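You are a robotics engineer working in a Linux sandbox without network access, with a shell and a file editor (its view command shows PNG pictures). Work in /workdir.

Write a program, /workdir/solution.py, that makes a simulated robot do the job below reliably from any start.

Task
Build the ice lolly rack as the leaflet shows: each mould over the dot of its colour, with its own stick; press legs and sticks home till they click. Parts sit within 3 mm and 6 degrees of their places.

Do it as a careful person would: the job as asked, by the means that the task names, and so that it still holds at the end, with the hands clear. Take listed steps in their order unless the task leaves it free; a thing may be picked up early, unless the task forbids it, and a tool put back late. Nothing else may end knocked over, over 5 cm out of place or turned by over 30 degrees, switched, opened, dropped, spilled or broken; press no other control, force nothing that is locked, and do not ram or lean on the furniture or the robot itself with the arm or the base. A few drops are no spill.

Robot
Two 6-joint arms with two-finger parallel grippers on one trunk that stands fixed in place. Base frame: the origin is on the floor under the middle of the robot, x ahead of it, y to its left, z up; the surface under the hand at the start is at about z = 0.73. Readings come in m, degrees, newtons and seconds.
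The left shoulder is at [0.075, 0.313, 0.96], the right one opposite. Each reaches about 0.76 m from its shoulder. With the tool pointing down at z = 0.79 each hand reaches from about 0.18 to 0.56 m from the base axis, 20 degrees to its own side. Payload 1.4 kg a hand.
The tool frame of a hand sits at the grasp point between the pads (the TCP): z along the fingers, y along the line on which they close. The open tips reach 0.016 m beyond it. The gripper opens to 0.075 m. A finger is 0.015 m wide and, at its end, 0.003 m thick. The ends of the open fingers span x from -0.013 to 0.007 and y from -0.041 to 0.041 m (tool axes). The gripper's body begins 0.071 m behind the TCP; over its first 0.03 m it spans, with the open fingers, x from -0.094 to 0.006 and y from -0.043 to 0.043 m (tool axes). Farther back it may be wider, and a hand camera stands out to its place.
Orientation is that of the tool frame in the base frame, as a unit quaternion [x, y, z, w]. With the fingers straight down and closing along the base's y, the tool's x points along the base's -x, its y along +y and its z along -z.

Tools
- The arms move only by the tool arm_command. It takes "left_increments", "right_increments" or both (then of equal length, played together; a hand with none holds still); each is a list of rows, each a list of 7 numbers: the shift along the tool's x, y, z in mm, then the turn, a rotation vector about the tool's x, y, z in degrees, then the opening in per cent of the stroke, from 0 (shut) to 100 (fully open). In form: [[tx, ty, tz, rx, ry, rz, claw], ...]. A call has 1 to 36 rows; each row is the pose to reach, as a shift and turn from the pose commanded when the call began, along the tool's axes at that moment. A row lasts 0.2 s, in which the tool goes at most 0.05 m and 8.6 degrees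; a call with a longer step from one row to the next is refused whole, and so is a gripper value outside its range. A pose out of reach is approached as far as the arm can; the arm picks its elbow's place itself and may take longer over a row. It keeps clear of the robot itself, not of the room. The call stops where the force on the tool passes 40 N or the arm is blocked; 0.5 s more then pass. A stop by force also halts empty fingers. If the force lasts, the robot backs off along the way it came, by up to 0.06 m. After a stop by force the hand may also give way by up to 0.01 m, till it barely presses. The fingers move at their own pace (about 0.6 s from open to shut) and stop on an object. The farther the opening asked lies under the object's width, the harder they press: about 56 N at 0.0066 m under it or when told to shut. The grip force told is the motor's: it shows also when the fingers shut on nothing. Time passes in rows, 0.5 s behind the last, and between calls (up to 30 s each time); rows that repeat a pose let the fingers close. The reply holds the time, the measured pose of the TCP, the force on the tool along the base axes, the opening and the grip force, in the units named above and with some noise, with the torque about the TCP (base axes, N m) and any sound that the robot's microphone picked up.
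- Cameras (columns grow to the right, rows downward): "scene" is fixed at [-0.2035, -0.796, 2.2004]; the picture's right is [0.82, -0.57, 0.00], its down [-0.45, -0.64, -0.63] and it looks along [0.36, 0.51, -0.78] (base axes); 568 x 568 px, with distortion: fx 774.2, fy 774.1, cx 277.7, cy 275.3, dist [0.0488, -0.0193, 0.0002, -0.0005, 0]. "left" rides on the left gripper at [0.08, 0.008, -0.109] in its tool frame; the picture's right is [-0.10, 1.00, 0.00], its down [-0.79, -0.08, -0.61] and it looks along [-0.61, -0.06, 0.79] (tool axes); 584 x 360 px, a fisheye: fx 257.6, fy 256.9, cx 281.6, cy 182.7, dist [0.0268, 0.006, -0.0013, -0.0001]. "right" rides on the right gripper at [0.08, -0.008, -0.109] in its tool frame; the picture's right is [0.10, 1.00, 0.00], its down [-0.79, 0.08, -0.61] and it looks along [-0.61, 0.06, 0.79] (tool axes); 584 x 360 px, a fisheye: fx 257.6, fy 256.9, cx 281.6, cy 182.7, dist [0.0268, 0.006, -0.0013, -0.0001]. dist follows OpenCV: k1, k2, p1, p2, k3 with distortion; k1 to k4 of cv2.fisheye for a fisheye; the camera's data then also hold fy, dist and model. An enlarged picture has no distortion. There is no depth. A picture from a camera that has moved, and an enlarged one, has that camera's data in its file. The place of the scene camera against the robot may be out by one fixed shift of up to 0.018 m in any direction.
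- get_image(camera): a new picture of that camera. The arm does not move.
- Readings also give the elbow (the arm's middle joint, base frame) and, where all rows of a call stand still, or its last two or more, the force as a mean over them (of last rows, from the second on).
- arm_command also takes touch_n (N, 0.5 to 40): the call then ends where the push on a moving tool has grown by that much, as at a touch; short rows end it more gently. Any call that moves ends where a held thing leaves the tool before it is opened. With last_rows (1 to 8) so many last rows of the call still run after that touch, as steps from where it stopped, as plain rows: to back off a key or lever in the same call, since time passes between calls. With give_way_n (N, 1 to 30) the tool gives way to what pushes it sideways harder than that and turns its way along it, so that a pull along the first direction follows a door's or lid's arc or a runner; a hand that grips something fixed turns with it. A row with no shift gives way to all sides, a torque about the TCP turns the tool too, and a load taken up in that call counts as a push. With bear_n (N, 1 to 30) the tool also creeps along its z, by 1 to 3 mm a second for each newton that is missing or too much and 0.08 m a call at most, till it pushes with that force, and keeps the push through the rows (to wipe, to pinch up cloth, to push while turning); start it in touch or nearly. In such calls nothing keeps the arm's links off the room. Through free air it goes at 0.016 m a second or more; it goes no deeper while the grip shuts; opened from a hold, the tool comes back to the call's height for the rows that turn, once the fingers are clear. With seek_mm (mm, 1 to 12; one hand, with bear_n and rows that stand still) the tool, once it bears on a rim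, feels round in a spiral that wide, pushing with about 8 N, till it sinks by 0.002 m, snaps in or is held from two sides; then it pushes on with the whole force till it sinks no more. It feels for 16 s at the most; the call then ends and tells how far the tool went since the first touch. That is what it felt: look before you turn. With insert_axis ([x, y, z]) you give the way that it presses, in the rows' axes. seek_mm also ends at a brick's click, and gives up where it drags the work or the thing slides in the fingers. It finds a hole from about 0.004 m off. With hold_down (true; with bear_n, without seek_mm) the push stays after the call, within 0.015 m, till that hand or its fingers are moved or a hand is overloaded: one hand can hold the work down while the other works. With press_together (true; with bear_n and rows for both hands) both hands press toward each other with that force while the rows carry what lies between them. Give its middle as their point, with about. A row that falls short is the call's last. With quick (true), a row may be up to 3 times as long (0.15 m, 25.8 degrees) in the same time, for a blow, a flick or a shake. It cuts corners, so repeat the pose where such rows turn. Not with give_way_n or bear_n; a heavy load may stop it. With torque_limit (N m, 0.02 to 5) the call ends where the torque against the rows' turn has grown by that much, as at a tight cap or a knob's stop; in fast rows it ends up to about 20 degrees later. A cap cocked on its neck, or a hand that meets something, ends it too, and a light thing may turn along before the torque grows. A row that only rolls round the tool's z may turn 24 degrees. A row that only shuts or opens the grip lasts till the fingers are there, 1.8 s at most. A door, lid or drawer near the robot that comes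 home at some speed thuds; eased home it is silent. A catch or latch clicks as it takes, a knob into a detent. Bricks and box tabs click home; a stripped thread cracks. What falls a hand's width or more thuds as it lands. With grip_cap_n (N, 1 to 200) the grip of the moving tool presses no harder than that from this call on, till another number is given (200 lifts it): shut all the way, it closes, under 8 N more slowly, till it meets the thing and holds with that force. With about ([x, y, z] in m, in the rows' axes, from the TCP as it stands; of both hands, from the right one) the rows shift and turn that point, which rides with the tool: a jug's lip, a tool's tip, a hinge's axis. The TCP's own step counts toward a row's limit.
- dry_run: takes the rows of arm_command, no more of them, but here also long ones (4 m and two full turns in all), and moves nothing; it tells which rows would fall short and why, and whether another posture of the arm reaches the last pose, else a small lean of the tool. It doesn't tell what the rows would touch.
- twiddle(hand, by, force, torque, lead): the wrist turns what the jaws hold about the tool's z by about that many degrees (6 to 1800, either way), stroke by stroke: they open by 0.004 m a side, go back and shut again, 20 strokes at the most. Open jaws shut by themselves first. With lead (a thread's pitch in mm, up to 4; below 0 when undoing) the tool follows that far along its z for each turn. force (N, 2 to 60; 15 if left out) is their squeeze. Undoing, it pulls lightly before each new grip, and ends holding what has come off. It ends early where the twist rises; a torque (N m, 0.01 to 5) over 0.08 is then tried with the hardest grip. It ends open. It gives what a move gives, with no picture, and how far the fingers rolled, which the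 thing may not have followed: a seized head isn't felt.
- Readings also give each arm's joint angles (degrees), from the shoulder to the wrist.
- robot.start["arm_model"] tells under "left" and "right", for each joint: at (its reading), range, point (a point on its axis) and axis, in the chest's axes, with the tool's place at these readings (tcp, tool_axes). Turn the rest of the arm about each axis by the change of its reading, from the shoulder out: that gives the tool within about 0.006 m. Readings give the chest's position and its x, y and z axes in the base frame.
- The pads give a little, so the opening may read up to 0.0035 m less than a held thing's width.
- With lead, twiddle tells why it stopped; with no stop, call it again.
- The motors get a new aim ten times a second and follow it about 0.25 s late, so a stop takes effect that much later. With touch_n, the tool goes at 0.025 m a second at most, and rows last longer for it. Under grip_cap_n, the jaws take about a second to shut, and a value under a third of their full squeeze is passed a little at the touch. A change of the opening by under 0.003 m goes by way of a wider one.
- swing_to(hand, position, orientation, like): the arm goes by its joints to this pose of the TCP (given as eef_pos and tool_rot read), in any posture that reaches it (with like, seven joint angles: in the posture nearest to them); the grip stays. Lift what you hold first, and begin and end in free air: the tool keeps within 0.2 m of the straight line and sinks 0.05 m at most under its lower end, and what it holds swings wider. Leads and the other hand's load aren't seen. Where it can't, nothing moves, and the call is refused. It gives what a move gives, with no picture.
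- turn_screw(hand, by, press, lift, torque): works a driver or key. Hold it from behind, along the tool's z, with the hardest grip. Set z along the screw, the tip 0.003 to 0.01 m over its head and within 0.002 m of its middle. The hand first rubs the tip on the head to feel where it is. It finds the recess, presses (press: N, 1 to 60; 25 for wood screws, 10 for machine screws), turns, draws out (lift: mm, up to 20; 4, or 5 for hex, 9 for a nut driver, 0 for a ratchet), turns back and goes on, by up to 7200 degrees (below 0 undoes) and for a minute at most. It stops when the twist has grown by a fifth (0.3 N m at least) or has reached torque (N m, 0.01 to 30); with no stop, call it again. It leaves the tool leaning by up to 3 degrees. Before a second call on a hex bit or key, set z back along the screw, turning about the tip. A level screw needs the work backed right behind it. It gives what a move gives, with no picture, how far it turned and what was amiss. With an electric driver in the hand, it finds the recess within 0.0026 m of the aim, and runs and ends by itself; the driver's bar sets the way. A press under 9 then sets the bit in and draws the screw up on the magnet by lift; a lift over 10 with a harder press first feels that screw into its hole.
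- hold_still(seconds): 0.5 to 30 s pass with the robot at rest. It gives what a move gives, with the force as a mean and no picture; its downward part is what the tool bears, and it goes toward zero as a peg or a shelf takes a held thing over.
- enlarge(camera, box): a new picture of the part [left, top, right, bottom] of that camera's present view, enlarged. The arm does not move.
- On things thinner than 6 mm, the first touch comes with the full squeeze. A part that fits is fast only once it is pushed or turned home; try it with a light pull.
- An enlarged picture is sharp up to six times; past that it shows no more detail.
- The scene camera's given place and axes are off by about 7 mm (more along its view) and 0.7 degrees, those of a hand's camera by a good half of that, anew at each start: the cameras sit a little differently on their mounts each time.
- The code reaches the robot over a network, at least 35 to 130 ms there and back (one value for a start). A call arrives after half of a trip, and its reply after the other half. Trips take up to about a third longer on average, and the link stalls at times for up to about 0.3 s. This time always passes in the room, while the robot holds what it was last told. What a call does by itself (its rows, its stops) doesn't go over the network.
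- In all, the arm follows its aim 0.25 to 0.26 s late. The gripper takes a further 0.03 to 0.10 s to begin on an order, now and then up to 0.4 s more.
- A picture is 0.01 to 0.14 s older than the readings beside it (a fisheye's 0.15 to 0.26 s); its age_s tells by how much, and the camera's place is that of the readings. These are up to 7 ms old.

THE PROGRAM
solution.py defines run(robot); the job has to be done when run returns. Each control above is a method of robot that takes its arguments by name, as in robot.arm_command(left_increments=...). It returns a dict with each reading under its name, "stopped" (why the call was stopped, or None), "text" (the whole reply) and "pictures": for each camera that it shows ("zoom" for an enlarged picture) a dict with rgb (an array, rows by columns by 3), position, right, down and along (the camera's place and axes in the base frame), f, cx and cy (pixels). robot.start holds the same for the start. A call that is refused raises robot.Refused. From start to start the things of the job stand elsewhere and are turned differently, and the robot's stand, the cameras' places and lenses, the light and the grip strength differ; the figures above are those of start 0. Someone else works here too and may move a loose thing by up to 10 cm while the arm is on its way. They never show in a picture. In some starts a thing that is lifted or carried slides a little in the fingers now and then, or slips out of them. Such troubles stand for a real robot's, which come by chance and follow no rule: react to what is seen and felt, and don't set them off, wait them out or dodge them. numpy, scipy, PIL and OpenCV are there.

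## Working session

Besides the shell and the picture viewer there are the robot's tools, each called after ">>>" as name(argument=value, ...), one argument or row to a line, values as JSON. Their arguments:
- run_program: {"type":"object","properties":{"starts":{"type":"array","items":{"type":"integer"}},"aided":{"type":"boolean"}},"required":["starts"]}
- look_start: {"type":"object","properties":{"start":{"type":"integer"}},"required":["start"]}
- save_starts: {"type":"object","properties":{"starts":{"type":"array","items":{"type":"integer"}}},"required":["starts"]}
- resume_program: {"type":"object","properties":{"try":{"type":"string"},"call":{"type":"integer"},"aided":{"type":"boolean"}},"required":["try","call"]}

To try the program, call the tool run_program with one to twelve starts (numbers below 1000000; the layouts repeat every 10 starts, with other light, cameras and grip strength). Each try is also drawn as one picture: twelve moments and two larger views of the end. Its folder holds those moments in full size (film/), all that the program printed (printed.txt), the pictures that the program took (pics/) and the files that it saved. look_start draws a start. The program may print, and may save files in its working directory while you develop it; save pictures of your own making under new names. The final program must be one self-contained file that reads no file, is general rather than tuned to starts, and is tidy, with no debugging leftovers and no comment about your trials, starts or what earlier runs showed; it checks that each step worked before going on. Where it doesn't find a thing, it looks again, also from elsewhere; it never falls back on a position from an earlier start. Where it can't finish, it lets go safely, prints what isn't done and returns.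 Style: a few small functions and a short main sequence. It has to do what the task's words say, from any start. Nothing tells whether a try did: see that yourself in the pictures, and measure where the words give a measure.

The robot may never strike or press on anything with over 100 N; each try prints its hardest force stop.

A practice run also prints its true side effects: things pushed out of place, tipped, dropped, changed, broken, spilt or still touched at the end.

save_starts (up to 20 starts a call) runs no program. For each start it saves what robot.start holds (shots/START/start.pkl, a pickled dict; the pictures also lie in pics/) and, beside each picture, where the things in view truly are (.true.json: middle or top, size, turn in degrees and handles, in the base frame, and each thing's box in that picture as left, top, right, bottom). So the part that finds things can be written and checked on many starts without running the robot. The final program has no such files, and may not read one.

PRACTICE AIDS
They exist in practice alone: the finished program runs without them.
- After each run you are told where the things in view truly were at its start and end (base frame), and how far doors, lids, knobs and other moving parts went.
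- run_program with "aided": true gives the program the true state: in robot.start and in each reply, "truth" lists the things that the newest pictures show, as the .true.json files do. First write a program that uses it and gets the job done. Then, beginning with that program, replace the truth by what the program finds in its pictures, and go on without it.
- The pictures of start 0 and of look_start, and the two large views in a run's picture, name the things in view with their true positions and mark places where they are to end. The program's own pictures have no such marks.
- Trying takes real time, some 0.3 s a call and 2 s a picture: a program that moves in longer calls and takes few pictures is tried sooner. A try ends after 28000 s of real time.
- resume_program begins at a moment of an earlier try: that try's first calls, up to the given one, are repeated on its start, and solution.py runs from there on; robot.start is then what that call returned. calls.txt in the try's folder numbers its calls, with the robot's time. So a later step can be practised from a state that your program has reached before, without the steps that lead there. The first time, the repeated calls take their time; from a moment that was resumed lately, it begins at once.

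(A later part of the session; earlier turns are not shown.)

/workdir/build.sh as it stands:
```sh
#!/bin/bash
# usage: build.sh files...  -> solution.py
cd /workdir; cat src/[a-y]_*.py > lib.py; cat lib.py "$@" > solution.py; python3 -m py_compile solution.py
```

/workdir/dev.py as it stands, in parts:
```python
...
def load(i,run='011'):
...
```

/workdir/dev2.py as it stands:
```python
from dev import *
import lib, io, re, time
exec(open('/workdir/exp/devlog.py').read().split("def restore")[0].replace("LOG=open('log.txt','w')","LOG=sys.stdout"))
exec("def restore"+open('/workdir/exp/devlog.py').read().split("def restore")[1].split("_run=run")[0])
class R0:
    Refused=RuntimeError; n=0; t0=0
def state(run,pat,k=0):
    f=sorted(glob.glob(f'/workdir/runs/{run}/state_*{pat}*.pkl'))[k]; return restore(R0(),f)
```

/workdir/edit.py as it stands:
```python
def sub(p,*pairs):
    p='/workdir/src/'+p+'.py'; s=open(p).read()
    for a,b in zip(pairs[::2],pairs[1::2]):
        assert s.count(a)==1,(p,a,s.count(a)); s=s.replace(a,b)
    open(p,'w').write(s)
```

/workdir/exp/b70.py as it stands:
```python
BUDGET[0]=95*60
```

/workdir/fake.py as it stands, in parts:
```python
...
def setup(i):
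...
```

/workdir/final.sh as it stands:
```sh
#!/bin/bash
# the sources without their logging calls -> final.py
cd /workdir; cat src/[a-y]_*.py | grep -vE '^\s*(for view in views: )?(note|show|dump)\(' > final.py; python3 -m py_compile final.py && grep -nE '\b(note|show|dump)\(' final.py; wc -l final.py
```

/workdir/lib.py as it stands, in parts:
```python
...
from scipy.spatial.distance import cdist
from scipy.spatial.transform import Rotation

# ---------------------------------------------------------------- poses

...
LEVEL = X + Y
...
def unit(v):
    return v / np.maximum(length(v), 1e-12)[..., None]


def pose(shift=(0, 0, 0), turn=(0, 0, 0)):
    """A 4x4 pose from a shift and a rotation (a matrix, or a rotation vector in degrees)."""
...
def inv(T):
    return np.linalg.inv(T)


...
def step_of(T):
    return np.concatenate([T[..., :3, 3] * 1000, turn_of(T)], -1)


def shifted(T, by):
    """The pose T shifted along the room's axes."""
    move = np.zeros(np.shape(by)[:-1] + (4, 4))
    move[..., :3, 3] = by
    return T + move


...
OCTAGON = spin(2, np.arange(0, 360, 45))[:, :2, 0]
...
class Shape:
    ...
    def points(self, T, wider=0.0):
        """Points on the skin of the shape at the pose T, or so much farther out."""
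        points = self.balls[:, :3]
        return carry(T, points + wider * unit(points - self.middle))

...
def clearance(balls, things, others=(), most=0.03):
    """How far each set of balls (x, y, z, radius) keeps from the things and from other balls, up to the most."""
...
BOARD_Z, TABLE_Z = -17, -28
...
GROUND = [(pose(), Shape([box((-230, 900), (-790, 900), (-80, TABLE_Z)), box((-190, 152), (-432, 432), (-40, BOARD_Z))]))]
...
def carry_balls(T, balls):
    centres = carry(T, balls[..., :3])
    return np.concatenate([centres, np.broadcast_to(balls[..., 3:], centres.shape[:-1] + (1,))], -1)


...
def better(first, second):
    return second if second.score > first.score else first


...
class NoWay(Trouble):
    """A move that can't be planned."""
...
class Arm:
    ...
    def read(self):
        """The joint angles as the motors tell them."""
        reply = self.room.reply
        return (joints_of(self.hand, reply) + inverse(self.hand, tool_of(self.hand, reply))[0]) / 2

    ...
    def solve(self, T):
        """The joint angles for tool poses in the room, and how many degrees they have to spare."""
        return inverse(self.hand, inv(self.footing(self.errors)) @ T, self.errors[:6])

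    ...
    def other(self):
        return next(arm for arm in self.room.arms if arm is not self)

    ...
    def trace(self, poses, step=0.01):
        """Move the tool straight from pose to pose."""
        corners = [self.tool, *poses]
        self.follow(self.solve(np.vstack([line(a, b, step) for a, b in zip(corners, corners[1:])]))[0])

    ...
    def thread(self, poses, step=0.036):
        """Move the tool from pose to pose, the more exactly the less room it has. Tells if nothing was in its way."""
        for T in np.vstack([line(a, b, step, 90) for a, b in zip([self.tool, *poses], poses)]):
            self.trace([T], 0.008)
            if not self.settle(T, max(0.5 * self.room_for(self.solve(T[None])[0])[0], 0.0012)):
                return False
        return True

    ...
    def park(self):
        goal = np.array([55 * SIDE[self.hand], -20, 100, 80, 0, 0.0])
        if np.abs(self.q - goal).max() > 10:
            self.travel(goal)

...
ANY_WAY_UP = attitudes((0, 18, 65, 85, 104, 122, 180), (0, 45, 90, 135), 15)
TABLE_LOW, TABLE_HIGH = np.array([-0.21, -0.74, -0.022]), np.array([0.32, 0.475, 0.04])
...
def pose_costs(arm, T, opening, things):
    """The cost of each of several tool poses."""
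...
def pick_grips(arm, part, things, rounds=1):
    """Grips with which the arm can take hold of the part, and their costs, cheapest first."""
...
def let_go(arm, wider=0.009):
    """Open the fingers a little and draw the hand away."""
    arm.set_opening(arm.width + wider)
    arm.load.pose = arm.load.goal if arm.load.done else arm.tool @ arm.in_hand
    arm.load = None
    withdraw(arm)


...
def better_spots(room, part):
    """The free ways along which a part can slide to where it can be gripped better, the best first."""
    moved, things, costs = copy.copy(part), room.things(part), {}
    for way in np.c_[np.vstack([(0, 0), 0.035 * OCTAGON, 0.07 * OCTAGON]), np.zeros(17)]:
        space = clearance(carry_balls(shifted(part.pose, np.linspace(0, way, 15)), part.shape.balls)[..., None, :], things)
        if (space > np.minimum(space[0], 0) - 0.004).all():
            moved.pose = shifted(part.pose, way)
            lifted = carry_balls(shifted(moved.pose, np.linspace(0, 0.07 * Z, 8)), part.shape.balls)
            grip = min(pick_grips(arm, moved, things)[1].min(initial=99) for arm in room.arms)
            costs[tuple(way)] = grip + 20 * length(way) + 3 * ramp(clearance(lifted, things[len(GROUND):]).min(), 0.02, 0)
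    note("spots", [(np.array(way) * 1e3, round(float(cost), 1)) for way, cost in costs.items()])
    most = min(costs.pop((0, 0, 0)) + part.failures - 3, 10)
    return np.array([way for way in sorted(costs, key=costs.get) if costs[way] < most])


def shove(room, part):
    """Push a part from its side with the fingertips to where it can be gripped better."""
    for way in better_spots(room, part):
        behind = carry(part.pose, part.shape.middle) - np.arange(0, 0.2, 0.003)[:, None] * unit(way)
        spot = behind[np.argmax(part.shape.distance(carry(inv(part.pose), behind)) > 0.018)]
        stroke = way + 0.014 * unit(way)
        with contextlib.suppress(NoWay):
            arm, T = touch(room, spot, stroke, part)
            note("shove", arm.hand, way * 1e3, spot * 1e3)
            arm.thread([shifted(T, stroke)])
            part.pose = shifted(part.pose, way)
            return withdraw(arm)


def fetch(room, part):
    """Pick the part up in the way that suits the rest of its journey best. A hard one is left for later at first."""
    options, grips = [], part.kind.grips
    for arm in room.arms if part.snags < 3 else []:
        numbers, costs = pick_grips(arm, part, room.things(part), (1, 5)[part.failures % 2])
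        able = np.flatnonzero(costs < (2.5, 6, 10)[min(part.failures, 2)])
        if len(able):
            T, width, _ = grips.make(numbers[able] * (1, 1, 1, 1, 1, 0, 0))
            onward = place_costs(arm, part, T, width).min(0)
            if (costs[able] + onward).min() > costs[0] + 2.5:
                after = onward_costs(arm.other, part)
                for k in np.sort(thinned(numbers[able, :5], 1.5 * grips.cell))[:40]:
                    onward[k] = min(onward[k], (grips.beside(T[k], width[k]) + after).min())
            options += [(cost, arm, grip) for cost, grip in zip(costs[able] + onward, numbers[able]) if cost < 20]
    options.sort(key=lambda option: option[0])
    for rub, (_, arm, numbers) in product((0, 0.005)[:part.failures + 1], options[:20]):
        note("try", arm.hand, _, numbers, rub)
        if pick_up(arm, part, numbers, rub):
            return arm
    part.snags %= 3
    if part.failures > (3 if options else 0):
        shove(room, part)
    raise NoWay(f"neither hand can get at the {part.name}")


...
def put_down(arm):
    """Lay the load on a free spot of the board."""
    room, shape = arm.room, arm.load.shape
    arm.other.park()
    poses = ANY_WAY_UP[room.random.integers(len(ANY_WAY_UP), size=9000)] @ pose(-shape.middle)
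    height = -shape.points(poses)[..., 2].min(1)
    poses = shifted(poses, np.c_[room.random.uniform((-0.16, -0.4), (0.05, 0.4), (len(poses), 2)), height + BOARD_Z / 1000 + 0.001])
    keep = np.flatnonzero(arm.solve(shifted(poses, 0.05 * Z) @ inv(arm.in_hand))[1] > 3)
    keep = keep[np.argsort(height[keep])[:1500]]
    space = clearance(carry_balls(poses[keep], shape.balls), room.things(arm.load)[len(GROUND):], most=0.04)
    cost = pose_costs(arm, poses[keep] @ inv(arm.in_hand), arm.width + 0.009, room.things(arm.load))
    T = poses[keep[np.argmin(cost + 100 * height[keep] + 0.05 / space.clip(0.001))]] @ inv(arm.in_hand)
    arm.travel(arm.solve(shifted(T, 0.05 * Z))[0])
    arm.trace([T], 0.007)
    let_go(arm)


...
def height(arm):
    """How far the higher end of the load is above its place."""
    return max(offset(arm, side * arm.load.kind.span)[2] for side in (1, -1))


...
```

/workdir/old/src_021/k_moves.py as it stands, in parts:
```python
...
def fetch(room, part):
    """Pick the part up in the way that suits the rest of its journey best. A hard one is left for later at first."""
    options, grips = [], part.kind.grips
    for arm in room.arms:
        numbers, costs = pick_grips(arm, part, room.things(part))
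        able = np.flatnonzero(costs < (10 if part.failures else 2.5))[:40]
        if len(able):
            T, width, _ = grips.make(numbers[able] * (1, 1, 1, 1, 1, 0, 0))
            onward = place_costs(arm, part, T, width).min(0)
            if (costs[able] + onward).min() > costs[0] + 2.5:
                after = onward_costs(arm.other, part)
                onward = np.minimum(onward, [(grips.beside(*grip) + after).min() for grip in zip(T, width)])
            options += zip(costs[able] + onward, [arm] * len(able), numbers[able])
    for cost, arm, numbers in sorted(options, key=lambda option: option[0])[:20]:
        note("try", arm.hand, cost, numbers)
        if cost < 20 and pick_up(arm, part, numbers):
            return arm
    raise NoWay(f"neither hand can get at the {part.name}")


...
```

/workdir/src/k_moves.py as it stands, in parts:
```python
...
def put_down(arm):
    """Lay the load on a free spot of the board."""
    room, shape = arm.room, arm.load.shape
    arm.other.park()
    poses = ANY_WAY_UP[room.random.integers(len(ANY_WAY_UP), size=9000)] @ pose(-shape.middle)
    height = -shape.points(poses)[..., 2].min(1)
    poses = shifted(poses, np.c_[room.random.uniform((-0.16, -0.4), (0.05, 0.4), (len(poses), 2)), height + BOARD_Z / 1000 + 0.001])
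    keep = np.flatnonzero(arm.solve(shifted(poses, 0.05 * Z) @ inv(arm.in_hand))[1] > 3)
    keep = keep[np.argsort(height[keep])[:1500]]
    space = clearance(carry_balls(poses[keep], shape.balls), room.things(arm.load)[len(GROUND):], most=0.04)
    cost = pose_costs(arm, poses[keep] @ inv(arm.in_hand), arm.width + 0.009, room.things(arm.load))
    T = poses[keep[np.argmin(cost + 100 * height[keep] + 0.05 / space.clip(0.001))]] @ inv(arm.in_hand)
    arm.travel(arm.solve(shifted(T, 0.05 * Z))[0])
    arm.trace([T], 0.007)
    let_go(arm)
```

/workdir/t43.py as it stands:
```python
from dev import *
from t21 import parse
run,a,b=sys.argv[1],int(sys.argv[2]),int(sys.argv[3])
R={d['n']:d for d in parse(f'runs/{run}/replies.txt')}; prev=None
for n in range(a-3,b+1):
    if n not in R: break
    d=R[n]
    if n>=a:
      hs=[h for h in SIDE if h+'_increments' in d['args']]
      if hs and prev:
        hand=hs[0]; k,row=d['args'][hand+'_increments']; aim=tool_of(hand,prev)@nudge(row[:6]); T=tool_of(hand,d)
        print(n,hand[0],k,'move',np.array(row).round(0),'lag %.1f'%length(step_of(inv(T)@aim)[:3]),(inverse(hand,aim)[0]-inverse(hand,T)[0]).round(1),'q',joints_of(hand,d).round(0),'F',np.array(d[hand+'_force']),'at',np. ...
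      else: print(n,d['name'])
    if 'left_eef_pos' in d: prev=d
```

>>> resume_program(
  try="026_start91",
  call=145,
)

```text
start 91: the program ran to its end; ended at 654 s after 223 calls; force stops 1, the hardest at 40 N; side effects: none; picture: runs/028_start91/film.png
truly, at the start (base frame, m): drip pan middle [0.404, -0.433, 0.752], turned -110.0 degrees; rack plate middle [0.38, -0.06, 0.756], turned -90.0 degrees; lolly mould middle [0.337, 0.254, 0.781], turned -26.0 degrees; lolly mould middle [0.521, 0.132, 0.781], turned -67.0 degrees; lolly mould middle [0.701, 0.274, 0.77], turned -3.0 degrees; lolly mould middle [0.392, 0.361, 0.781], turned -41.0 degrees; lolly mould middle [0.714, 0.323, 0.743], turned -33.0 degrees; lolly mould middle [0.537, 0.35, 0.781], turned 156.0 degrees; rack leg middle [0.425, 0.275, 0.791], turned -90.0 degrees; rack leg middle [0.425, 0.195, 0.791], turned -90.0 degrees; lolly stick middle [0.615, -0.033, 0.758], turned 176.0 degrees; lolly stick middle [0.683, -0.466, 0.742], turned -172.0 degrees; lolly stick middle [0.603, -0.118, 0.758], turned -98.0 degrees; lolly stick middle [0.473, -0.253, 0.758], turned -164.0 degrees; lolly stick middle [0.678, -0.656, 0.747], turned 146.0 degrees; lolly stick middle [0.568, -0.255, 0.758], turned 158.0 degrees
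truly, at the end (base frame, m): drip pan middle [0.404, -0.433, 0.752], turned -110.0 degrees; rack plate middle [0.38, -0.06, 0.756], turned -90.0 degrees; lolly mould middle [0.521, 0.132, 0.781], turned -67.0 degrees; lolly mould middle [0.701, 0.274, 0.77], turned -3.0 degrees; lolly mould middle [0.347, 0.376, 0.75], turned 80.0 degrees; lolly mould middle [0.714, 0.323, 0.743], turned -33.0 degrees; lolly mould middle [0.537, 0.35, 0.781], turned 156.0 degrees; rack leg middle [0.425, 0.275, 0.791], turned -90.0 degrees; rack leg middle [0.425, 0.195, 0.791], turned -90.0 degrees; lolly stick middle [0.614, -0.033, 0.758], turned 176.0 degrees; lolly stick middle [0.565, -0.309, 0.758], turned 108.0 degrees; lolly stick middle [0.602, -0.129, 0.758], turned -96.0 degrees; lolly stick middle [0.473, -0.253, 0.758], turned -164.0 degrees; lolly stick middle [0.678, -0.656, 0.747], turned 146.0 degrees; lolly stick middle [0.568, -0.255, 0.758], turned 158.0 degrees; checked tea towel middle [0.424, 0.53, 0.748], its own corners [[0.515, 0.647, 0.766], [0.33, 0.638, 0.735], [0.357, 0.425, 0.735], [0.528, 0.425, 0.735]], 37% lying open
the right arm was stopped: stopped in row 2 (right hand): the force on the tool passed its limit at 40 N (the readings are from after the stop); the commanded pose is now the measured one.
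the red mould is not to be seen.
```

```bash
cd /workdir; sed 's/array//g; s/  */ /g' runs/028_start91/log.txt | cut -c1-330
```

```text
#145 t196 r0 c1 ===== orange stick [ 168.13 -407.14 -15.65 68.58 -53.02 -73.76] 
#152 t210 r21 c1 inspect 0.5388 [1.04 1.8 0.42 0.66 0.59 7.47] [001]
#152 t210 r21 c2 inspect wider 0.02 0.5388 [002]
#162 t224 r44 c4 inspect wider 0.13 0.6614 [003]
#162 t224 r44 c4 at [ 168.51 -408.06 -14.37 64.88 -56.51 -67.04] 
#162 t224 r67 c26 spots [(([0., 0., 0.]), 6.1), (([35., 0., 0.]), 6.2), (([24.75, 24.75, 0. ]), 3.4), (([ 0., 35., 0.]), 6.2), (([ -0., -35., 0.]), 3.2), (([ 24.75, -24.75, 0. ]), 2.3), (([70., 0., 0.]), 3.6), (([49.5, 49.5, 0. ]), 3.4), (([ 0., 70., 0.]), 6.4), (([ -0., -70., 0.]), 2.1), (([ 49.5, -49.5, 0. ]), 3.0)] 
#162 t224 r68 c27 expected [ 168.51 -408.06 -14.37 64.88 -56.51 -67.04] 
#169 t260 r100 c27 inspect 0.6382 [-0.73 -0.08 -0.37 0.05 0.12 -0.37] [004]
#169 t260 r101 c28 inspect wider 0.02 0.6461 [005]
#180 t280 r128 c30 inspect wider 0.13 0.693 [006]
#180 t280 r130 c32 at [ 168.14 -407.88 -14.77 65.16 -56.32 -67.47] [99.0, 4.3] 
#180 t280 r134 c35 try right 4.866 [ 1. 0. 11.01 -0.48 222.92 6.71 4.89] 0 
#184 t293 r145 c36 pre-grasp 0.4839 [-0.4 -0.15 -0.05 0.17 0.17 -0.05] [007]
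#193 t305 r161 c36 gripped [ 0.75 -0.96 0.58 0.1 0.05 -0.04] 0.044 0.0465 
#202 t320 r185 c36 STOPPED right stopped in row 2 (right hand): the force on the tool passed its limit at 40 N (the readings are from after the stop); the commanded pose is now the measured one 0.0529 
#202 t320 r185 c36 TROUBLE the right arm was stopped: stopped in row 2 (right hand): the force on the tool passed its limit at 40 N (the readings are from after the stop); the commanded pose is now the measured one 
#209 t332 r198 c36 ===== yellow stick [ 99. -48.27 -4.2 -22.28 -140.74 -107.9 ] 
#216 t342 r211 c37 inspect 0.8182 [-0.63 1.72 -1.39 -1.08 0. -9.44] [008]
#216 t342 r211 c37 at [ 99.78 -49.3 -2.31 10.45 138.57 107.08] 
#216 t342 r242 c68 spots [(([0., 0., 0.]), 1.2), (([35., 0., 0.]), 3.3), (([24.75, 24.75, 0. ]), 4.9), (([ 0., 35., 0.]), 4.7), (([-24.75, 24.75, 0. ]), 3.5), (([-35., 0., 0.]), 5.0), (([-24.75, -24.75, 0. ]), 3.5), (([ -0., -35., 0.]), 1.7), (([ 24.75, -24.75, 0. ]), 2.1), (([ 0., 70., 0.]), 5.4), (([ -0., -70., 0.]), 5.9), (([
#220 t379 r272 c68 shove right [ -0. -35. 0.] [98.41 7.03 0.25] 
#231 t392 r293 c68 expected [ 99.78 -84.3 -2.31 10.45 138.57 107.08] 
#237 t400 r306 c68 inspect 0.1538 [ 3. 3.73 -0. 1.19 1.16 -1.45] [009]
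#237 t400 r306 c69 inspect wider 0.02 0.9647 [010]
#237 t400 r308 c71 at [ 98.44 -58.83 -2.87 8.11 139.72 107.41] [6.4, 1.0] 
#237 t400 r308 c71 ===== red mould [-168.11 313.8 48.37 0.68 0.6 65.06] 
#245 t417 r330 c71 inspect 0.8936 [-0.83 0.39 -0.66 -0.57 -0.26 -1. ] [011]
#245 t417 r330 c71 at [-168.83 313.21 47.72 0.32 0.05 64.07] 
#245 t417 r364 c106 spots [(([0., 0., 0.]), 0.5), (([35., 0., 0.]), 3.4), (([24.75, 24.75, 0. ]), 1.7), (([ 0., 35., 0.]), 1.2), (([-24.75, 24.75, 0. ]), 1.2), (([-35., 0., 0.]), 1.2), (([-24.75, -24.75, 0. ]), 1.1), (([ -0., -35., 0.]), 1.2), (([ 24.75, -24.75, 0. ]), 1.2), (([49.5, 49.5, 0. ]), 4.5), (([ 0., 70., 0.]), 2.7), (
#249 t454 r399 c106 shove left [-24.75 -24.75 0. ] [-141.34 340.89 22.73] 
#252 t457 r405 c106 HEARD ['heard: thud'] 
#256 t465 r415 c107 expected [-193.58 288.46 47.72 0.32 0.05 64.07] 
#262 t472 r428 c107 inspect 0 [ 0. -0. 0. 0. -0. 0.] [012]
#262 t472 r428 c107 inspect wider 0.02 0 [013]
#271 t483 r452 c108 inspect wider 0.13 0 [014]
#338 t558 r625 c131 TROUBLE the red mould is not to be seen 
#338 t558 r625 c131 ===== green mould [-114.11 420.82 47. -0.01 -1.76 47.3 ] 
#346 t593 r674 c131 inspect 0.9517 [-0.95 -0.38 0.08 1.04 1.94 1.73] [015]
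#346 t593 r674 c131 at [-114.48 419.87 47.05 0.15 0.5 49.03] 
#346 t593 r706 c163 spots [(([0., 0., 0.]), 0.5), (([35., 0., 0.]), 1.3), (([24.75, 24.75, 0. ]), 2.3), (([ 0., 35., 0.]), 3.7), (([-24.75, 24.75, 0. ]), 2.3), (([-35., 0., 0.]), 1.3), (([-24.75, -24.75, 0. ]), 1.3), (([ -0., -35., 0.]), 1.3), (([ 24.75, -24.75, 0. ]), 1.3), (([70., 0., 0.]), 2.0), (([-70., 0., 0.]), 2.0), (([-4
#350 t631 r748 c163 shove left [-35. 0. 0.] [-78.7 419.84 22.05] 
#362 t646 r777 c164 expected [-149.48 419.87 47.05 0.15 0.5 49.03] 
#368 t654 r790 c164 inspect 0 [-0. 0. 0. -0. -0. 0.] [016]
#368 t654 r791 c165 inspect wider 0.02 0.8855 [017]
#368 t654 r793 c167 at [-185.3 441.45 -9.99 55.51 -85.93 -69.66] [0.9, 14.1] 
```

View /workdir/runs/028_start91/film.png

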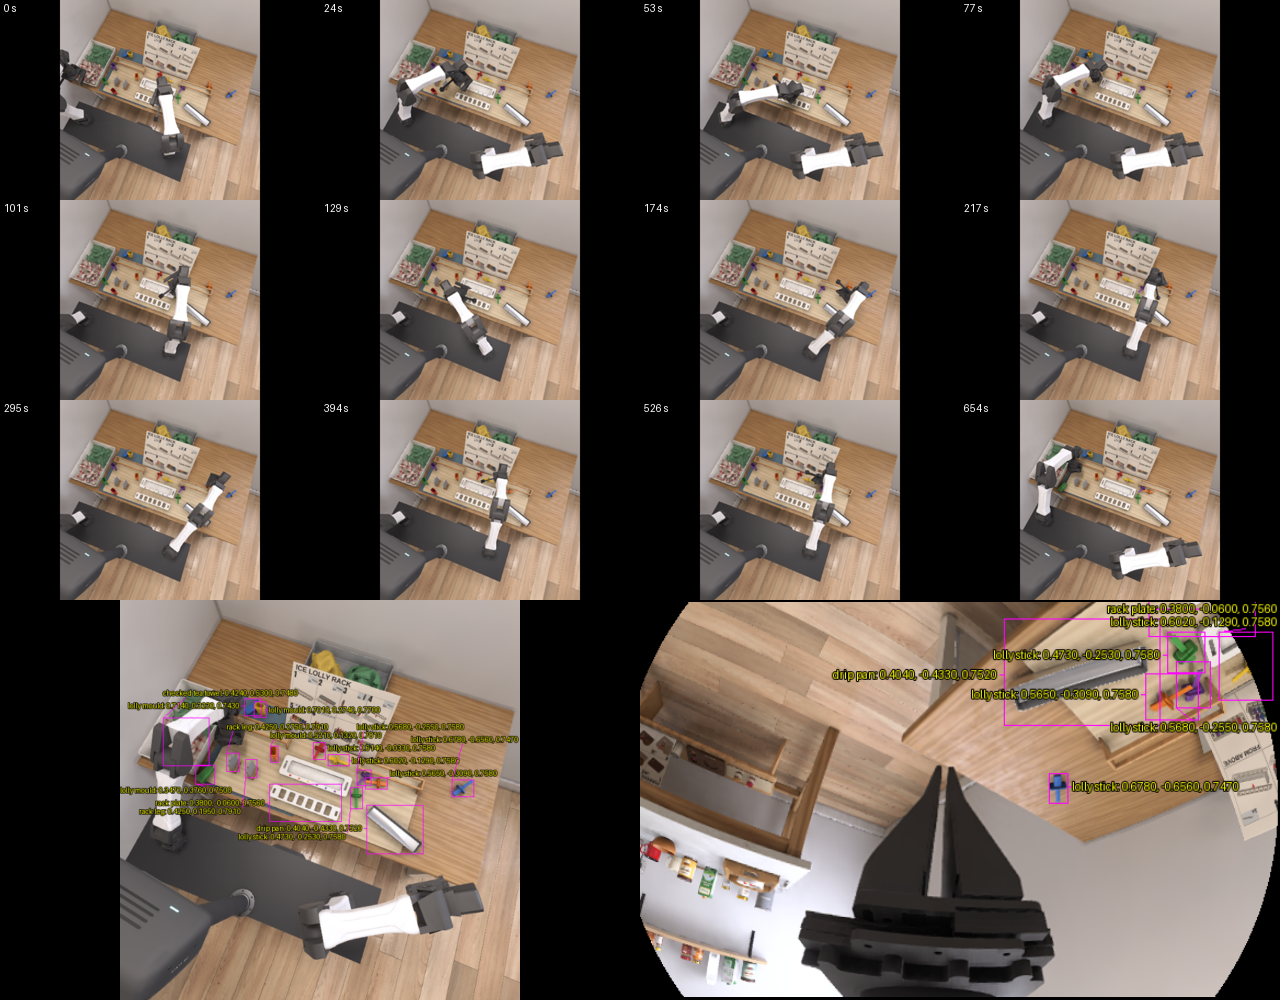

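```bash
cd /workdir; OMP_NUM_THREADS=1 python3 t43.py 028_start91 194 209 | cut -c1-220; grep -A14 "^## 202 " runs/028_start91/replies.txt | cut -c1-260 | head -30; ls runs/028_start91/film
```

```text
194 r 5 move [-17.  -1. -24.   0.   0.  -0.   0.] lag 15.4 [ 0.  -1.4  0.3 -0.7  0.  -0.1] q [-16.  77.  32.  37.  -6. -15.] F [-0.6  0.4 -1.1] at [ 0.67 -0.46  0.78] 
195 r 3 move [-13.  -2.  -9.   0.  -2.  -0.   0.] lag 5.2 [-0.   0.1  0.8 -0.6 -0.1  0.3] q [-16.  75.  32.  37.  -6. -15.] F [ 6.3 -2.  -1.3] at [ 0.67 -0.46  0.8 ] 
196 r 2 move [ 4.  1.  3. -0.  0.  0.  0.] lag 2.1 [-0.1  0.1  0.2 -0.1 -0.1  0.2] q [-16.  75.  32.  37.  -6. -15.] F [10.  -3.5 -1. ] at [ 0.67 -0.46  0.79] 
197 r 5 move [-16.  -3. -23.  -0.   0.   0.   0.] lag 3.0 [ 0.   0.8 -2.1  1.3  0.  -0.1] q [-16.  74.  28.  42.  -6. -15.] F [ 2.  -0.2 -1.8] at [ 0.67 -0.46  0.82] 
198 r 5 move [  1.   4. -31.   0.  -0.  -0.   0.] lag 1.5 [-0.  -0.1  0.  -0.1 -0.  -0.1] q [-16.  63.  45.  36.  -6. -15.] F [ 5.5 -1.4 -0.7] at [ 0.65 -0.46  0.84] 
199 r 5 move [  3.   4. -30.   0.  -0.  -0.   0.] lag 1.4 [ 0.1 -0.2  0.7 -0.7  0.  -0.1] q [-16.  55.  55.  34.  -6. -15.] F [12.2 -3.5 -1.2] at [ 0.63 -0.45  0.86] 
200 r 10 move [ 94.  93. -24.   8.  -4.  13.   0.] lag 4.1 [ 0.1  0.3 -0.   0.5  0.3  0.2] q [ -5.  32. 108.  -1.   8.   6.] F [ 3.6 -1.2  0.4] at [ 0.54 -0.36  0.83] 
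201 r 9 move [38.  1. 38.  0.  1.  0.  0.] lag 53.1 [-0.   4.2  0.9  2.6 -0.6  0.3] q [ -5.  35. 110. -13.   9.   6.] F [-9.4  1.1 13.6] at [ 0.57 -0.37  0.82] 
202 r 3 move [ 0. -0.  0.  0. -0. -0. 71.] lag 3.4 [ 0.2 -0.5  0.2 -0.1  0.4 -0.3] q [ -6.  36. 109. -13.   8.   7.] F [0.  0.1 0.4] at [ 0.57 -0.37  0.81] 
203 r 6 move [-26.   1. -24.  -0.  -0.  -0.  71.] lag 6.9 [ 0.  -0.5 -0.4  0.3  0.1 -0. ] q [ -5.  32. 108.  -6.   8.   7.] F [ 5.9 -1.4 -2.3] at [ 0.56 -0.37  0.84] 
204 r 6 move [ -8.  -3. -32.   0.  -1.   0.  71.] lag 3.5 [ 0.2 -0.1  0.5 -0.1  0.2  0.1] q [ -5.  25. 111.  -4.   8.   7.] F [ 1.8 -1.1 -0.3] at [ 0.55 -0.37  0.87] 
205 r 4 move [ 37. -45.  36.   1.   8.  -1.  71.] lag 4.5 [-0.1  1.  -0.9  0.1  0.2  0. ] q [-12.  32. 108.  -1.   4.   2.] F [-5.8  1.5  0.9] at [ 0.54 -0.41  0.82] 
206 r 9 move [33. -0. 42.  0.  0.  0. 71.] lag 3.0 [ 0.1 -0.1  0.7 -0.6  0.   0.1] q [-12.  40. 108.  -9.   4.   2.] F [-1.2  0.6  0.6] at [ 0.54 -0.41  0.77] 
207 r 3 move [-0.  0. -0. -0. -0. -0. 83.] lag 0.8 [-0.1 -0.1 -0.   0.3 -0.3 -0.4] q [-12.  40. 108. -10.   4.   2.] F [-0.1 -0.2  0.8] at [ 0.54 -0.41  0.77] 
208 r 6 move [ -2.  -1. -34.   0.  -0.   0.  83.] lag 3.9 [ 0.2 -0.7  0.3  0.1  0.5  0.5] q [-12.  34. 113.  -8.   4.   2.] F [ 1.7 -0.8 -0.7] at [ 0.52 -0.41  0.8 ] 
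209 r 6 move [  2.  -2. -34.   0.  -0.   0.  83.] lag 0.7 [-0.1  0.   0.2 -0.3 -0.3 -0.4] q [-12.  26. 119.  -6.   4.   2.] F [ 1.3 -1.5 -0.8] at [ 0.5  -0.4   0.82] 
## 202 arm_command {'right_increments': (3, [0.0, -0.0, 0.0, 0.0, -0.0, -0.0, 70.667])} 
 t: 319.6
left_eef_pos: [0.1687, 0.4586, 1.0673]
left_tool_rot: [-0.454, 0.878, 0.075, 0.131]
left_force: [0.5, 0.5, 0.3]
left_mean force: [0.05, 0.58, -0.58]
left_torque: [0.02, 0.01, 0.01]
left_opening: 0.0043
left_grip_force: 0.0
left_joint angles: [-54.9, -19.6, 0.0, 99.8, 82.4, 90.7, -0.3]
left_elbow: [0.0224, 0.246, 1.2117]
right_eef_pos: [0.5673, -0.3679, 0.8147]
right_tool_rot: [0.126, 0.904, -0.063, 0.404]
right_force: [0.0, 0.1, 0.4]
right_mean force: [-9.54, 0.14, 12.3]
00_0s.png
01_24s.png
02_53s.png
03_77s.png
04_101s.png
05_129s.png
06_174s.png
07_217s.png
08_295s.png
09_394s.png
10_526s.png
11_654s.png
```

```bash
cd /workdir; cat > /tmp/ed7.py <<'E'
from edit import sub
sub('k_moves','''        able = np.flatnonzero(costs < (2.5, 6, 10)[min(part.failures, 2)])
''','''        able = np.flatnonzero(costs < (10 if part.failures else 2.5))
''',
'''    if part.failures > (3 if options else 0):
        shove(room, part)
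''','''    if part.failures > 3 and part.shape.points(part.pose)[:, 2].max() < BOARD_Z / 1000 + 0.055:
        shove(room, part)
''',
'''    """Push a part from its side with the fingertips to where it can be gripped better."""
''','''    """Push a lying part from its side with the fingertips to where it can be gripped better."""
''',
'''    """The free ways along which a part can slide to where it can be gripped better, the best first."""
    moved, things, costs = copy.copy(part), room.things(part), {}
    for way in np.c_[np.vstack([(0, 0), 0.035 * OCTAGON, 0.07 * OCTAGON]), np.zeros(17)]:
''','''    """The free ways along which a part can slide to where it can be gripped, not near the table's edge; the best first."""
    moved, things, costs = copy.copy(part), room.things(part), {}
    for way in np.c_[np.vstack([0.035 * OCTAGON, 0.07 * OCTAGON]), np.zeros(16)]:
''',
'''        if (space > np.minimum(space[0], 0) - 0.004).all():
''','''        inward = (way > -0.001) | (part.pose[:3, 3] + way > TABLE_LOW + 0.1 * LEVEL)
        if (space > np.minimum(space[0], 0) - 0.004).all() and inward.all():
''',
'''    most = min(costs.pop((0, 0, 0)) + part.failures - 3, 10)
    return np.array([way for way in sorted(costs, key=costs.get) if costs[way] < most])
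''','''    return np.array([way for way in sorted(costs, key=costs.get) if costs[way] < 6])
''',
'''        stroke = way + 0.014 * unit(way)
''','''        stroke = way + 0.018 * unit(way)
''',
'''    room, shape = arm.room, arm.load.shape
    arm.other.park()
''','''    room, shape, things = arm.room, arm.load.shape, arm.room.things(arm.load)
    arm.other.park()
''',
'''uniform((-0.16, -0.4), (0.05, 0.4)''','''uniform((-0.13, -0.4), (0.05, 0.4)''',
'''    space = clearance(carry_balls(poses[keep], shape.balls), room.things(arm.load)[len(GROUND):], most=0.04)
    cost = pose_costs(arm, poses[keep] @ inv(arm.in_hand), arm.width + 0.009, room.things(arm.load))
''','''    ways = [shifted(poses[keep], by * Z) for by in (0, 0.025, 0.05)]
    space = np.min([clearance(carry_balls(T, shape.balls), things[len(GROUND):], most=0.04) for T in ways], 0)
    cost = sum(pose_costs(arm, T @ inv(arm.in_hand), arm.width + 0.009, things) for T in ways)
''',
'''    arm.trace([T], 0.007)
    let_go(arm)
''','''    arm.thread([T], 0.02)
    let_go(arm)
''')
E
PYTHONPATH=. python3 /tmp/ed7.py; ./build.sh; cat > t81.py <<'E'
from dev2 import *
import fake
for L,name in ((1,'orange stick'),(1,'pan'),(3,'plate'),(8,'red mould'),(5,'leg'),(9,'plate')):
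    room=fake.setup(L); part=[p for p in room.parts if p.name==name][0]; part.failures=1; t=time.time()
    try:
        arm=fetch(room,part); put_down(arm); print(L,name,step_of(part.pose),round(time.time()-t),[round(float(pick_grips(a,part,room.things(part))[1].min(initial=99)),1) for a in room.arms])
    except Trouble as t: print(t)
room=fake.setup(1); part=[p for p in room.parts if p.name=='yellow stick'][0]; part.failures=4; part.snags=3
try: fetch(room,part)
except Trouble as t: print(t)
E
OMP_NUM_THREADS=1 python3 t81.py 2>&1 | sed 's/array//g; s/  */ /g' | cut -c1-220
```

```text
#1 t0 c5 try right 4.581 [ 1. 0. 8.44 0.26 222.7 5.68 6.45] 0
1 orange stick [ 1.82 -353.39 -2.05 80.25 -33.25 -36.29] 6 [99.0, 0.7]
#1 t0 c12 try right 1.993 [ 1. 1. 18.79 25.47 150.76 0.55 1.83] 0
1 pan [-102.44 -398.03 -15.99 -0. 0. 165.1 ] 4 [99.0, 0.5]
#1 t0 c19 try left 0.7024 [ 1. 1. -0.25 -3.08 213.04 -0.49 -0.06] 0
3 plate [-125.61 99.57 27.3 8.79 -21.16 133.73] 6 [0.4, 0.4]
#1 t0 c27 try left 1.36 [ 1. 0. 0.09 -1.09 134.88 -1.29 -3.05] 0
8 red mould [-121.81 -218.32 46.71 8.78 -21.15 -133.54] 6 [0.6, 0.5]
#1 t0 c38 try left 0.4358 [ 1. 1. -1.13 21.83 176.58 0.09 0.4 ] 0
5 leg [-93.78 184.69 -3.99 0. 0.01 15.1 ] 9 [0.4, 0.4]
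#1 t0 c47 try right 2.325 [ 1. 1. -1.22 -1.71 210.05 -7.31 1.3 ] 0
9 plate [ -92.86 -15.34 27.3 -8.79 -21.16 -133.73] 6 [0.5, 0.4]
#1 t0 c73 spots [(([35., 0., 0.]), 3.0), (([24.75, 24.75, 0. ]), 4.7), (([ 0., 35., 0.]), 4.7), (([-24.75, 24.75, 0. ]), 3.8), (([-24.75, -24.75, 0. ]), 3.9), (([ -0., -35., 0.]), 2.1), (([ 24.75, -24.75, 0. ]), 1.8), ((
#7 t15 c74 shove right [ 24.75 -24.75 0. ] [ 66.04 -25.19 -0.22]
neither hand can get at the yellow stick
```

```bash
cd /workdir; cat > /tmp/ed8.py <<'E'
from edit import sub
sub('k_moves','''    height = -shape.points(poses)[..., 2].min(1)
''','''    height = room.random.uniform(0.001, 0.009, len(poses)) - shape.points(poses)[..., 2].min(1)
''','height + BOARD_Z / 1000 + 0.001])','height + BOARD_Z / 1000])')
E
PYTHONPATH=. python3 /tmp/ed8.py; ./build.sh; sed -i '$d' t81.py; sed -i '$d' t81.py; sed -i '$d' t81.py; OMP_NUM_THREADS=1 python3 t81.py 2>&1 | grep -v try| sed 's/array//g; s/  */ /g' | cut -c1-220; ./final.sh; grep -n "for rub" -A3 final.py; grep -n "def better_spots" -A32 final.py
```

```text
1 orange stick [ 22.1 -327.73 -1.41 14.89 -113.74 -124.13] 6 [99.0, 0.6]
1 pan [-114.51 -389.65 -12.69 -0. 0. 150.1 ] 4 [99.0, 0.4]
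3 plate [-93.85 -32.61 30.21 -4.86 -18.21 59.59] 6 [0.5, 0.4]
8 red mould [ -72.8 -185.79 29.05 -65.45 -17.6 -53.11] 5 [0.6, 0.6]
5 leg [-100.85 -355.98 10.34 -56.85 -32.89 -26.6 ] 8 [0.4, 0.4]
9 plate [-120.72 -58.09 31.22 -15.89 -20.68 -163.17] 6 [0.5, 0.5]
2130 final.py
1707:    for rub, (_, arm, numbers) in product((0, 0.005)[:part.failures + 1], options[:20]):
1708-        if pick_up(arm, part, numbers, rub):
1709-            return arm
1710-    part.snags %= 3
1665:def better_spots(room, part):
1666-    """The free ways along which a part can slide to where it can be gripped, not near the table's edge; the best first."""
1667-    moved, things, costs = copy.copy(part), room.things(part), {}
1668-    for way in np.c_[np.vstack([0.035 * OCTAGON, 0.07 * OCTAGON]), np.zeros(16)]:
1669-        space = clearance(carry_balls(shifted(part.pose, np.linspace(0, way, 15)), part.shape.balls)[..., None, :], things)
1670-        inward = (way > -0.001) | (part.pose[:3, 3] + way > TABLE_LOW + 0.1 * LEVEL)
1671-        if (space > np.minimum(space[0], 0) - 0.004).all() and inward.all():
1672-            moved.pose = shifted(part.pose, way)
1673-            lifted = carry_balls(shifted(moved.pose, np.linspace(0, 0.07 * Z, 8)), part.shape.balls)
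1674-            grip = min(pick_grips(arm, moved, things)[1].min(initial=99) for arm in room.arms)
1675-            costs[tuple(way)] = grip + 20 * length(way) + 3 * ramp(clearance(lifted, things[len(GROUND):]).min(), 0.02, 0)
1676-    return np.array([way for way in sorted(costs, key=costs.get) if costs[way] < 6])
1677-
1678-
1679-def shove(room, part):
1680-    """Push a lying part from its side with the fingertips to where it can be gripped better."""
1681-    for way in better_spots(room, part):
1682-        behind = carry(part.pose, part.shape.middle) - np.arange(0, 0.2, 0.003)[:, None] * unit(way)
1683-        spot = behind[np.argmax(part.shape.distance(carry(inv(part.pose), behind)) > 0.018)]
1684-        stroke = way + 0.018 * unit(way)
1685-        with contextlib.suppress(NoWay):
1686-            arm, T = touch(room, spot, stroke, part)
1687-            arm.thread([shifted(T, stroke)])
1688-            part.pose = shifted(part.pose, way)
1689-            return withdraw(arm)
1690-
1691-
1692-def fetch(room, part):
1693-    """Pick the part up in the way that suits the rest of its journey best. A hard one is left for later at first."""
1694-    options, grips = [], part.kind.grips
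1695-    for arm in room.arms if part.snags < 3 else []:
1696-        numbers, costs = pick_grips(arm, part, room.things(part), (1, 5)[part.failures % 2])
1697-        able = np.flatnonzero(costs < (10 if part.failures else 2.5))
```

```bash
cd /workdir; cat > /tmp/ed9.py <<'E'
from edit import sub
s=open('/workdir/src/k_moves.py').read()
old=s[s.index('    poses = ANY_WAY_UP[room.random'):s.index('    ways = [shifted(poses[keep], by * Z)')]
new='''    poses = ANY_WAY_UP @ pose(-shape.middle)
    depth = -shape.points(poses)[..., 2].min(1)
    drawn = room.random.choice(len(poses), 6000, p=softmax(-depth / 0.012))
    spots = room.random.uniform((-0.13, -0.4, 0.001), (0.05, 0.4, 0.009), (len(drawn), 3)) + depth[drawn, None] * Z
    poses = shifted(poses[drawn], spots + BOARD_Z / 1000 * Z)
    keep = np.flatnonzero(arm.solve(shifted(poses, 0.05 * Z) @ inv(arm.in_hand))[1] > 3)[:1500]
    if not len(keep):
        raise NoWay(f"the {arm.load.name} can't be laid down")
'''
sub('k_moves',old,new,'100 * height[keep]','150 * spots[keep, 2]')
sub('a_geom','from scipy.spatial.transform import Rotation\n','from scipy.spatial.transform import Rotation\nfrom scipy.special import softmax\n')
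E
PYTHONPATH=. python3 /tmp/ed9.py; ./build.sh; OMP_NUM_THREADS=1 python3 t81.py 2>&1 | grep -v try| sed 's/array//g; s/  */ /g' | cut -c1-220; sed -n '/^def put_down/,$p' src/k_moves.py
```

```text
1 orange stick [ 18.6 -322.31 -1.62 28.08 -105.08 -114.68] 6 [99.0, 0.6]
1 pan [-107.24 -352.83 -15.43 -0. 0. 135.1 ] 4 [99.0, 0.4]
3 plate [-100.75 -206.87 30.52 -2.51 -19.18 74.44] 6 [0.5, 0.4]
8 red mould [ -35.65 -195.63 32.43 -58.67 -45.1 -92.09] 5 [0.9, 0.4]
5 leg [-93.06 398.78 -1.56 0. 0.01 45.1 ] 7 [0.4, 1.0]
9 plate [ -83.57 -41.07 34.13 -8.78 -21.16 -133.67] 6 [0.5, 0.4]
def put_down(arm):
    """Lay the load on a free spot of the board."""
    room, shape, things = arm.room, arm.load.shape, arm.room.things(arm.load)
    arm.other.park()
    poses = ANY_WAY_UP @ pose(-shape.middle)
    depth = -shape.points(poses)[..., 2].min(1)
    drawn = room.random.choice(len(poses), 6000, p=softmax(-depth / 0.012))
    spots = room.random.uniform((-0.13, -0.4, 0.001), (0.05, 0.4, 0.009), (len(drawn), 3)) + depth[drawn, None] * Z
    poses = shifted(poses[drawn], spots + BOARD_Z / 1000 * Z)
    keep = np.flatnonzero(arm.solve(shifted(poses, 0.05 * Z) @ inv(arm.in_hand))[1] > 3)[:1500]
    if not len(keep):
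        raise NoWay(f"the {arm.load.name} can't be laid down")
    ways = [shifted(poses[keep], by * Z) for by in (0, 0.025, 0.05)]
    space = np.min([clearance(carry_balls(T, shape.balls), things[len(GROUND):], most=0.04) for T in ways], 0)
    cost = sum(pose_costs(arm, T @ inv(arm.in_hand), arm.width + 0.009, things) for T in ways)
    T = poses[keep[np.argmin(cost + 150 * spots[keep, 2] + 0.05 / space.clip(0.001))]] @ inv(arm.in_hand)
    arm.travel(arm.solve(shifted(T, 0.05 * Z))[0])
    arm.thread([T], 0.02)
    let_go(arm)
```

```bash
cd /workdir; mkdir -p old/src_029; cp src/* old/src_029/; ./build.sh exp/devlog.py exp/b70.py; (OMP_NUM_THREADS=1 timeout 200 python3 fake.py 9 2>&1 | grep -E "END|TROUBLE|Error" &) ; OMP_NUM_THREADS=1 timeout 200 python3 fake.py 1 2>&1 | grep -E "END|TROUBLE|Error"; sleep 2
```

```text
END 9 [] calls 746 pics 133 t 1136 cpu 101
#324 t499 c41 TROUBLE neither hand can get at the blue mould
#481 t738 c69 TROUBLE neither hand can get at the orange stick
END 1 [] calls 789 pics 138 t 1247 cpu 108
```

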